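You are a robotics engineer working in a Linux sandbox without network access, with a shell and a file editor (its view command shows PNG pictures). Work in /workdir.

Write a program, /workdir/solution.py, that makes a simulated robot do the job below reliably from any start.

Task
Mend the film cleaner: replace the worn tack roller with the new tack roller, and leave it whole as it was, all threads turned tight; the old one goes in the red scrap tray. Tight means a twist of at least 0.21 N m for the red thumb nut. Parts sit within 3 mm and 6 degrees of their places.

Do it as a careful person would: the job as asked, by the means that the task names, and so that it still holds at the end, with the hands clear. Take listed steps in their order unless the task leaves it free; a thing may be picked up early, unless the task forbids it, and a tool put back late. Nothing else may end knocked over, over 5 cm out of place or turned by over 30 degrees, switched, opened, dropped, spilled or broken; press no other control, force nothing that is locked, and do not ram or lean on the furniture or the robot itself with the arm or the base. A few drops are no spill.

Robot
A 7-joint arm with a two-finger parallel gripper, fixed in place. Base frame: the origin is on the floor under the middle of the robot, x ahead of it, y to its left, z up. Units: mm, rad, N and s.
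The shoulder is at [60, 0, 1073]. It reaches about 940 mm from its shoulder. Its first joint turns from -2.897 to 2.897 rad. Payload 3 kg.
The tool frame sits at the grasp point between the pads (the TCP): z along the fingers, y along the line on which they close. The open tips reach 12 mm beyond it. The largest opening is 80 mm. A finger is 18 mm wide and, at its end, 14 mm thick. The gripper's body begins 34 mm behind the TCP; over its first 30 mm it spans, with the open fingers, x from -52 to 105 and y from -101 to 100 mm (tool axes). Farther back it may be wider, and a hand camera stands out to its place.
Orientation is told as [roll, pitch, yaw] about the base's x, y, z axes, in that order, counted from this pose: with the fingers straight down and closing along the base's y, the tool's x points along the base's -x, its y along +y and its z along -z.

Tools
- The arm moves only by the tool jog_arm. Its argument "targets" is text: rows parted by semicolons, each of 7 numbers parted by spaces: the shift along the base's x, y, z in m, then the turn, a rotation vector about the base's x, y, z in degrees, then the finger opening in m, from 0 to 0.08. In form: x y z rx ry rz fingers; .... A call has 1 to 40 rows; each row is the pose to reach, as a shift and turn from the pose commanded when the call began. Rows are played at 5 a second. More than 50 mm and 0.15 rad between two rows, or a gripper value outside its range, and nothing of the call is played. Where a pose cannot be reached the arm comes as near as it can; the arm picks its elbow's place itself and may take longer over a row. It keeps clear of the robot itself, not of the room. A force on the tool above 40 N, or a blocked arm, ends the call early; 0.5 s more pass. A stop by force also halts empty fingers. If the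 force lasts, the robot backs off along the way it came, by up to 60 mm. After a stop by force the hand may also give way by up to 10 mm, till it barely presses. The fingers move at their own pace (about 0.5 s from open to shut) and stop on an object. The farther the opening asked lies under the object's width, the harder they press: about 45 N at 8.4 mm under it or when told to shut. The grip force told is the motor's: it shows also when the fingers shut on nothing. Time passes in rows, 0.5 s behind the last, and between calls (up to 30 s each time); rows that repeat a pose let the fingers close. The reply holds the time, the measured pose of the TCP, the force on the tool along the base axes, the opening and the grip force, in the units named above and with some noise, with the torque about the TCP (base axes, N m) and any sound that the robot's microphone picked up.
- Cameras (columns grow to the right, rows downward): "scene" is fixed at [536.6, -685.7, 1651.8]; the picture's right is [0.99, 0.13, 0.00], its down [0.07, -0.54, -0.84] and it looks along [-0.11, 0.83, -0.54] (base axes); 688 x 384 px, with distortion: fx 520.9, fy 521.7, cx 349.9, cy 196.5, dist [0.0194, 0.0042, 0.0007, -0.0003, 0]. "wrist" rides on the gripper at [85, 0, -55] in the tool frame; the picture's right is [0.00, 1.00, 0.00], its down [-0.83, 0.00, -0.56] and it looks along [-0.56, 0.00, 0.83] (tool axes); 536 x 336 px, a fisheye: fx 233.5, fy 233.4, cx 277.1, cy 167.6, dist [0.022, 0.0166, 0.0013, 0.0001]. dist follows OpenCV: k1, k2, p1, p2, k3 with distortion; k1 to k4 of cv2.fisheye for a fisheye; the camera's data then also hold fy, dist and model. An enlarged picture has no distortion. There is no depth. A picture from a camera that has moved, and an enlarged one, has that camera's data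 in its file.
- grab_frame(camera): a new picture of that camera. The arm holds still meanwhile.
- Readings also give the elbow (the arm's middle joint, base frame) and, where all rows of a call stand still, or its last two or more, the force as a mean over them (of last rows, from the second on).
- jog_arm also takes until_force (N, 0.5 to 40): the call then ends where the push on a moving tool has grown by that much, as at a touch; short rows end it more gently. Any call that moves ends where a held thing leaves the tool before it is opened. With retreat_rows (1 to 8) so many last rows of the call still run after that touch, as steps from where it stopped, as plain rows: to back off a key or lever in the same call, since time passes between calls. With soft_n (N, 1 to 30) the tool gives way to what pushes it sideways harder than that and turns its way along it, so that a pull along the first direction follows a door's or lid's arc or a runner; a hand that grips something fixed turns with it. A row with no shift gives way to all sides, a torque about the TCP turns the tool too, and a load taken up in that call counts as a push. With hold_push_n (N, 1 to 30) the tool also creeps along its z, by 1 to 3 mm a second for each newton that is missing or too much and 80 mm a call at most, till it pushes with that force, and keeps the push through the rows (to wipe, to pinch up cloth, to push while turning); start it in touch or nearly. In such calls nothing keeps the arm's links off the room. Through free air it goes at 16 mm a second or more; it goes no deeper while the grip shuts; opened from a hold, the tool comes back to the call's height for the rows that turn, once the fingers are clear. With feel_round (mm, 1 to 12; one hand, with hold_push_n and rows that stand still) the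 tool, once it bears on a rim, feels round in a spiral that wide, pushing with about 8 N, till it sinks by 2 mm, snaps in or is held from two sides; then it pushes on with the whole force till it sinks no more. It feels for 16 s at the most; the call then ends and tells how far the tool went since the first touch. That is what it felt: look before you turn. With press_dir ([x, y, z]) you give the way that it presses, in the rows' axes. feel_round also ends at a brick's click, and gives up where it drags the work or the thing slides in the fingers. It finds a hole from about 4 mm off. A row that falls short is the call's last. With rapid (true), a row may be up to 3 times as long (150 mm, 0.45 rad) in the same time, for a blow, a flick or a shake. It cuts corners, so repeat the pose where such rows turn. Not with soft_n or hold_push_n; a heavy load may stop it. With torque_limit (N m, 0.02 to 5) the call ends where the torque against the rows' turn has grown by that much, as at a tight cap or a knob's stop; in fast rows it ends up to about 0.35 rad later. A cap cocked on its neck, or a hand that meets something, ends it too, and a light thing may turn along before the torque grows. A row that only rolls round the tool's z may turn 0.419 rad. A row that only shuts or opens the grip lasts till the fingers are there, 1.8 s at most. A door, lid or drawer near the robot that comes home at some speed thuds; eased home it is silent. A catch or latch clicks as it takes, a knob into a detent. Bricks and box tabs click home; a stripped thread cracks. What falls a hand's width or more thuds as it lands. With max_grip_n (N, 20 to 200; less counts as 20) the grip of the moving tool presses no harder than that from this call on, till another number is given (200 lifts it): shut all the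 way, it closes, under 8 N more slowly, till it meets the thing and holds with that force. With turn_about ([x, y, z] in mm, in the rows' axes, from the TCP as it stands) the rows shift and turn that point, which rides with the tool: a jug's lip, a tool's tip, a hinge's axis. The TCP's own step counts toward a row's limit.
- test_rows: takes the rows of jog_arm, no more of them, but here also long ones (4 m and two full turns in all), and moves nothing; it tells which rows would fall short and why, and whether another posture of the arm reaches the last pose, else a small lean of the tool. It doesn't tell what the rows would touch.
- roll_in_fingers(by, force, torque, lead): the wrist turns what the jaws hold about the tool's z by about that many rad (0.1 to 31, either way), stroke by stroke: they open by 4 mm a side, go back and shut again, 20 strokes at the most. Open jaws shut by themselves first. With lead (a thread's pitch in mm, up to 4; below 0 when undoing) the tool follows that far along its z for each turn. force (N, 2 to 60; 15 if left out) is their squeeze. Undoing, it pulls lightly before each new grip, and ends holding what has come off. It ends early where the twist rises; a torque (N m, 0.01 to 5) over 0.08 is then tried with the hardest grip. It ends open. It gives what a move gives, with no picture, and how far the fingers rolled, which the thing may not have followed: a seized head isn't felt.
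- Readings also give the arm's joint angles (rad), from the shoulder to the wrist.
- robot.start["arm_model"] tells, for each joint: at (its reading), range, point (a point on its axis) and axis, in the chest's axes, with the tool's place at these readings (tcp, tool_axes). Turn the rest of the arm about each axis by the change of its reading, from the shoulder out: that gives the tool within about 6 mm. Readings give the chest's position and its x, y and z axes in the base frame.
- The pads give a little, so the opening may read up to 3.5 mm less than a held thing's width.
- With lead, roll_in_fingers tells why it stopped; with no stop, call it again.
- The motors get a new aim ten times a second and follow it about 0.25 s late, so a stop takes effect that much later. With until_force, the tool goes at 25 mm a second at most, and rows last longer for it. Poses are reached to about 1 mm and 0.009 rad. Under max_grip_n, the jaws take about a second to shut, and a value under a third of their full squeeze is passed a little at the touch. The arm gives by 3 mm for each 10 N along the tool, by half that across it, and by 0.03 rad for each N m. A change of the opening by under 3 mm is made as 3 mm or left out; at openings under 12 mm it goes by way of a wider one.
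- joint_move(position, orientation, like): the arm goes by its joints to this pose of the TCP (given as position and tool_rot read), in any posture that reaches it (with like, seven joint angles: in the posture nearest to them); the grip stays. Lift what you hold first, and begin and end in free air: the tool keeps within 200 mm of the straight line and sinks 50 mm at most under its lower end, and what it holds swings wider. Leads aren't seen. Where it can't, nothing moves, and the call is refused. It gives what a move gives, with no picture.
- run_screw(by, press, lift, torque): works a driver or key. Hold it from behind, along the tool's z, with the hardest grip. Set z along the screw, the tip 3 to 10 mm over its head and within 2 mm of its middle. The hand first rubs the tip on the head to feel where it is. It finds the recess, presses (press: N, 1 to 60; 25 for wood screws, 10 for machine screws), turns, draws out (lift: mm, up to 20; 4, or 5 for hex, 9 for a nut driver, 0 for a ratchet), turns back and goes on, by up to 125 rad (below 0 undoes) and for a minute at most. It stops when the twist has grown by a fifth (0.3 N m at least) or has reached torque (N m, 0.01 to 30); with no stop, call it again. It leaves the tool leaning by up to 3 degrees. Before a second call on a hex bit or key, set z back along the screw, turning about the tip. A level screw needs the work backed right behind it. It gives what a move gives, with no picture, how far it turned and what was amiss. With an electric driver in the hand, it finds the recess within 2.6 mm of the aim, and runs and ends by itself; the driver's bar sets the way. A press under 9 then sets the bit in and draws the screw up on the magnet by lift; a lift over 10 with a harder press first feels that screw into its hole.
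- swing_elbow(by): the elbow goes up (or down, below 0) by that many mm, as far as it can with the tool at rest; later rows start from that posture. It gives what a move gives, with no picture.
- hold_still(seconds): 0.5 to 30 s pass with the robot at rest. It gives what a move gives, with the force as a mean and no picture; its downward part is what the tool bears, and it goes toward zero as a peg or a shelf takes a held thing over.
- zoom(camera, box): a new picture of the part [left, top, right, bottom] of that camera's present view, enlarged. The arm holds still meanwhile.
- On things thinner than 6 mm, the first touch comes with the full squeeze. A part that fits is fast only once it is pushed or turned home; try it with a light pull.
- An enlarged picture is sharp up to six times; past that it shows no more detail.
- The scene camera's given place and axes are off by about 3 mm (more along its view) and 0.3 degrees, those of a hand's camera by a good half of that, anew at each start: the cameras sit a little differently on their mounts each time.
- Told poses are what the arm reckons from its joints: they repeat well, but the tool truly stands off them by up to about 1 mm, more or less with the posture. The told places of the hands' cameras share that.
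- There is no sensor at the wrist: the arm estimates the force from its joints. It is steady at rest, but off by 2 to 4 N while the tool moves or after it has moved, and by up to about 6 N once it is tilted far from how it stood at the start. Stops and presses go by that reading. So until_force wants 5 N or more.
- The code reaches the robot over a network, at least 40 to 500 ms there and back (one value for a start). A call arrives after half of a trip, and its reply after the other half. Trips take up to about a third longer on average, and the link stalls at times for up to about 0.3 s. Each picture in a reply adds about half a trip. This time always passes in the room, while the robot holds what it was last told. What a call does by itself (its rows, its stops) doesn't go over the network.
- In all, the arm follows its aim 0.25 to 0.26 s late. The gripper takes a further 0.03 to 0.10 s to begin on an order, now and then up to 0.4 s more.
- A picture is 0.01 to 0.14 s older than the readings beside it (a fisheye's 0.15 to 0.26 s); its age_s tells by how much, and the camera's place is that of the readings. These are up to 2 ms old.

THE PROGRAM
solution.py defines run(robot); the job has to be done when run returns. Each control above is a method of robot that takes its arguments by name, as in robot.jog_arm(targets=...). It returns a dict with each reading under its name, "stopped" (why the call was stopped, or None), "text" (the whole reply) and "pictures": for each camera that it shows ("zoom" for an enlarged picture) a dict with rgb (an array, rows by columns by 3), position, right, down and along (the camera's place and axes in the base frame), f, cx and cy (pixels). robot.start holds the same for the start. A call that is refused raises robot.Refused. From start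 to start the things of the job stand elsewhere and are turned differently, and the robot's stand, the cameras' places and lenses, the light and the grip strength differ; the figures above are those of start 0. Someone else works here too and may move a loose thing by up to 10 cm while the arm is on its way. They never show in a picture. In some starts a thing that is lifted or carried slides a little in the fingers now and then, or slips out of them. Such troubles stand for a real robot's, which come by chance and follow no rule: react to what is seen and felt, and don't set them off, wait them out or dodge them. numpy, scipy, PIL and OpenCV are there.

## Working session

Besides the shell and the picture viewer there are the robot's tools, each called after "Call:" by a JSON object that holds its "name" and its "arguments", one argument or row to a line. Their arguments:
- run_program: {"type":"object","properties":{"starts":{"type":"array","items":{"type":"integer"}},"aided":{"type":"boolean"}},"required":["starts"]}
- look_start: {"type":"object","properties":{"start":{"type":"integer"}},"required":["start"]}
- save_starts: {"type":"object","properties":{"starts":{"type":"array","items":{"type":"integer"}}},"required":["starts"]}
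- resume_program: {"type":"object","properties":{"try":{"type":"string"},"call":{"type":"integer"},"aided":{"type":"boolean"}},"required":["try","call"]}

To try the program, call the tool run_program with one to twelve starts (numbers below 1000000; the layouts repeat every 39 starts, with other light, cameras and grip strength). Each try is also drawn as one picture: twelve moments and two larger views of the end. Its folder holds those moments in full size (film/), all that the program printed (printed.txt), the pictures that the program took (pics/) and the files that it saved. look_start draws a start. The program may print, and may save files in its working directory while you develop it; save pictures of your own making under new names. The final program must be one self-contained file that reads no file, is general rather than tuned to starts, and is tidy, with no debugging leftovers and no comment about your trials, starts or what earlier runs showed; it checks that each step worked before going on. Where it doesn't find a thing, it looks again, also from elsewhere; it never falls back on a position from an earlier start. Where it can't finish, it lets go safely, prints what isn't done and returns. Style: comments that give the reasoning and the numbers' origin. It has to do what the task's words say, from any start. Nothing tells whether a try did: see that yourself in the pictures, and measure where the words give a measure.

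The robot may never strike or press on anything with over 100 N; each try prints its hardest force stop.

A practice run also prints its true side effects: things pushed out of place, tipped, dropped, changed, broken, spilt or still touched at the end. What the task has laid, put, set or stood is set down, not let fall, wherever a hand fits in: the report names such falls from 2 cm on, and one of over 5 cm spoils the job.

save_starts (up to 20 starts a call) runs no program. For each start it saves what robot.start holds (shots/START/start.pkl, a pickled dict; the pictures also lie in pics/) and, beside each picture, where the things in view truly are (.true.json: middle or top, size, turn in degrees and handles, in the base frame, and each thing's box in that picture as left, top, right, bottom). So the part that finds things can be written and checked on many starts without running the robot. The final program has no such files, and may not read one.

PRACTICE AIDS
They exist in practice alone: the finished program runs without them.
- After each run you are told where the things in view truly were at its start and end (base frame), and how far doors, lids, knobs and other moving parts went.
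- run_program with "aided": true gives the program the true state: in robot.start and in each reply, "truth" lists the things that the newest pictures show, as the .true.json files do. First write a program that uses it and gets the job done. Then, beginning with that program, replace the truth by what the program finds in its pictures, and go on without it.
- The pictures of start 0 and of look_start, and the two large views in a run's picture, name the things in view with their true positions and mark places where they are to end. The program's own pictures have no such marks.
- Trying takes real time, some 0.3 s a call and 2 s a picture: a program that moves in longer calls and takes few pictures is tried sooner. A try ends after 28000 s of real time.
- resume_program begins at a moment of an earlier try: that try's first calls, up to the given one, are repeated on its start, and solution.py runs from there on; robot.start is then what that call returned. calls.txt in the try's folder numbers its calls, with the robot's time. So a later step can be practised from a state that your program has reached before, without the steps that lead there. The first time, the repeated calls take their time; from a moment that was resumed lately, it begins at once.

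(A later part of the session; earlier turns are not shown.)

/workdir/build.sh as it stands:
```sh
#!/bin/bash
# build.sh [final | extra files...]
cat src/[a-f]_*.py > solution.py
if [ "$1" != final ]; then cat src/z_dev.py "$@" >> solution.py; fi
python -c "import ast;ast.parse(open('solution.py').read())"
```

Call:
{"name": "resume_program", "arguments": {
  "try": "063_start665",
  "call": 348,
  "aided": true
}}

```text
start 665: the program ran to its end; ended at 1557 s after 200 calls; force stops 0; side effects: none; picture: runs/065_start665/film.png
truly, at the start (base frame, mm): new tack roller middle [318.0, 797.0, 758.0], turned -128.0 degrees; white adhesive roll middle [506.0, 598.0, 837.0], turned -45.0 degrees; yellow bridge bar middle [506.0, 598.0, 862.0], turned -45.0 degrees; red thumb nut middle [426.0, 677.0, 877.0], turned -45.0 degrees; red thumb nut middle [585.0, 518.0, 877.0], turned -45.0 degrees; worn tack roller middle [506.0, 598.0, 801.0], turned -45.0 degrees; red scrap tray top [732.0, 414.0, 744.0], turned -45.0 degrees
truly, at the end (base frame, mm): new tack roller middle [505.0, 597.0, 801.0], turned 135.0 degrees; white adhesive roll middle [506.0, 597.0, 837.0], turned -45.0 degrees; yellow bridge bar middle [506.0, 598.0, 862.0], turned -45.0 degrees; red thumb nut middle [426.0, 677.0, 877.0], turned 76.0 degrees; red thumb nut middle [585.0, 518.0, 877.0], turned 119.0 degrees; worn tack roller middle [733.0, 413.0, 762.0], turned -45.0 degrees; red scrap tray top [732.0, 414.0, 744.0], turned -45.0 degrees; red scrap tray middle [732.0, 414.0, 755.0], turned -45.0 degrees; leaflet middle [689.0, 824.0, 873.0], turned -44.0 degrees; test lever middle [834.0, 275.0, 759.0], turned -44.0 degrees; test lever middle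 [869.0, 240.0, 759.0], turned -47.0 degrees; pack of adhesive rolls middle [990.0, 573.0, 765.0], turned -42.0 degrees
start yaw 49.0 gripped 49.0 torque 0.07
left thumb nut on 0:0.17 -1:0.17 -1:0.22 -1:0.00 -1:-0.01 -1:0.02 -1:0.28 -1:0.39 -3:0.54 -5:0.37 -6:0.35 -8:0.60 -9:0.44 -9:0.25
left thumb nut off -9:-0.05 -9:0.05 -9:0.00 -9:-0.22 -8:-0.33 -6:-0.25 -4:-0.15 -2:-0.20 0:-0.23 1:-0.12 3:-0.22 6:-0.17 8:-0.10 10:-0.02 12:-0.09 14:0.00 17:-0.05 19:-0.01 21:-0.03 23:0.11 25:0.07 27:0.07
start yaw 86.0 gripped 86.0 torque 0.45
right thumb nut on 0:0.57 -1:0.42 -1:0.26 -1:0.41 -1:0.15 -1:-0.17 -1:0.07 -1:-0.04 -1:0.04 -1:0.36 -1:0.37 -2:0.44 -3:0.76 -4:0.75
right thumb nut off -4:0.05 -4:-0.18 -3:-0.33 -3:-0.28 -2:-0.60 0:-0.26 2:-0.22 3:-0.38 5:-0.17 7:-0.22 10:-0.29 11:0.04 13:0.09 16:0.07 18:-0.15 20:0.05 22:0.12 25:-0.07 27:-0.06 29:-0.05 31:0.03 33:0.01
```

```bash
cd /workdir && ./build.sh final && md5sum solution.py final_063.py
```

```text
4deac66ed131f9c0bf7f6af0bec6c43c  solution.py
4deac66ed131f9c0bf7f6af0bec6c43c  final_063.py
```

```bash
cd /workdir && md5sum solution.py runs/063_start6*/solution.py | awk '{print $1}' | sort | uniq -c; grep -c "truth\|pickle\|open(" solution.py; grep -H "Trying\|Stopped" runs/063_start6*/printed.txt
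```

```text
     13 4deac66ed131f9c0bf7f6af0bec6c43c
0
runs/063_start662/printed.txt:Trying again: the worn tack roller is not in the fingers.
runs/063_start662/printed.txt:Trying again: the new tack roller is not in the fingers.
runs/063_start662/printed.txt:Trying again: the white adhesive roll is not in the fingers.
runs/063_start663/printed.txt:Trying again: something lies where the new tack roller was to go.
runs/063_start668/printed.txt:Trying again: the right thumb nut is not in the fingers.
runs/063_start668/printed.txt:Trying again: the right thumb nut is not in the fingers.
```

View /workdir/runs/063_start662/film.png

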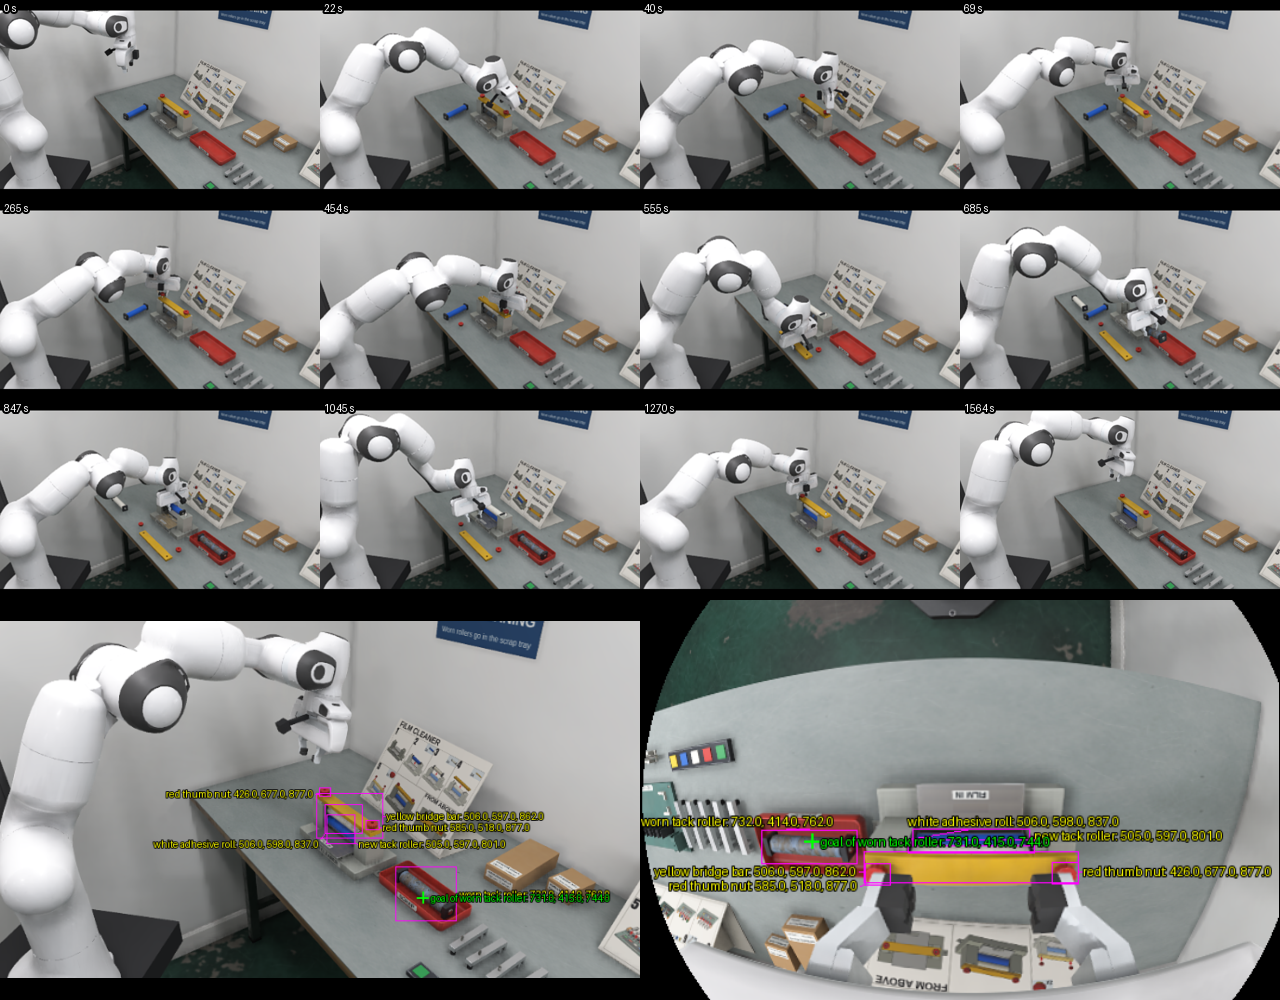

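View /workdir/runs/063_start663/film.png

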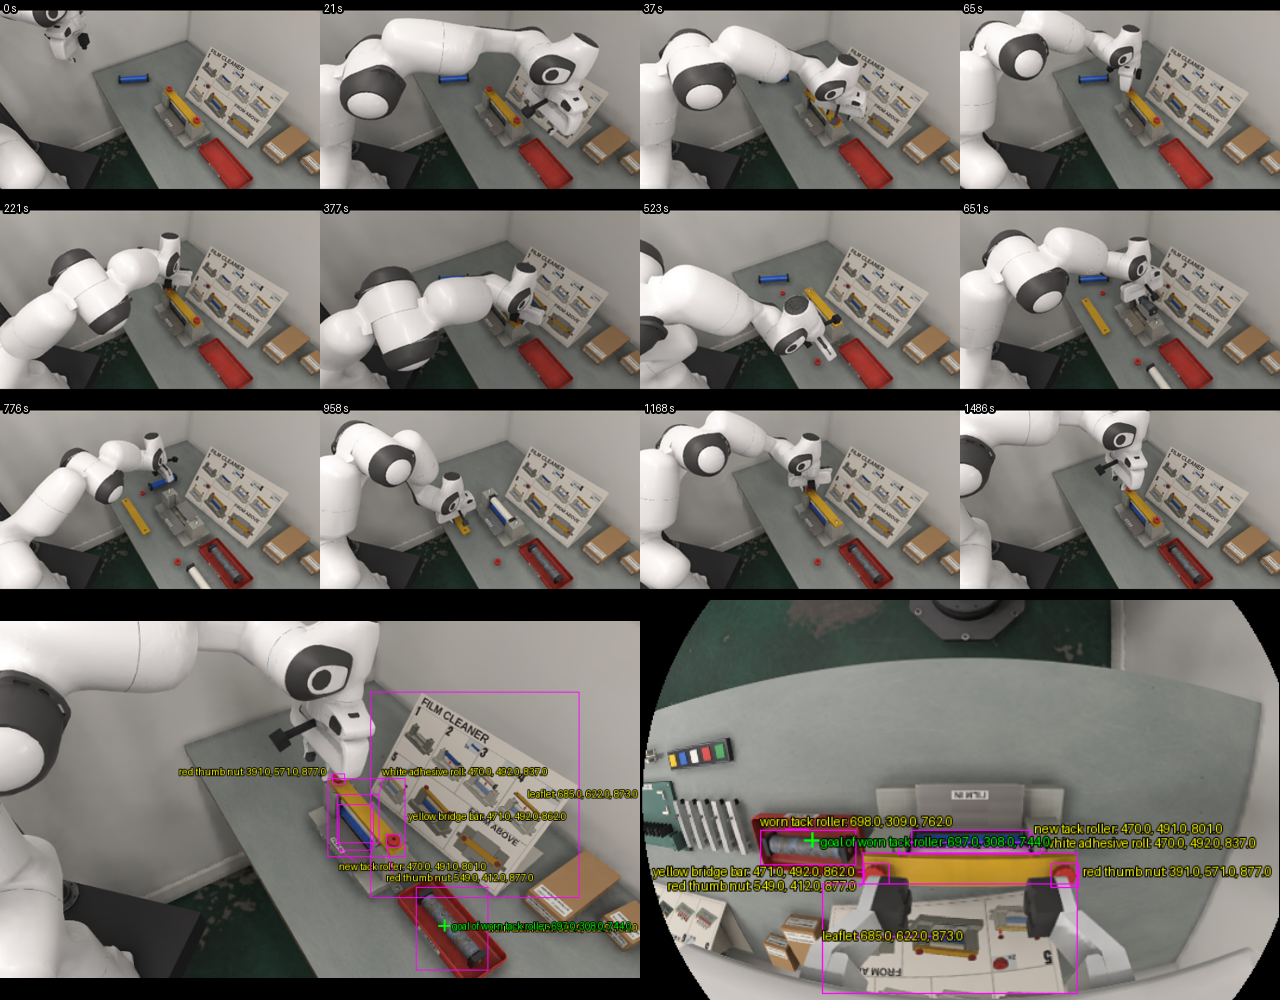

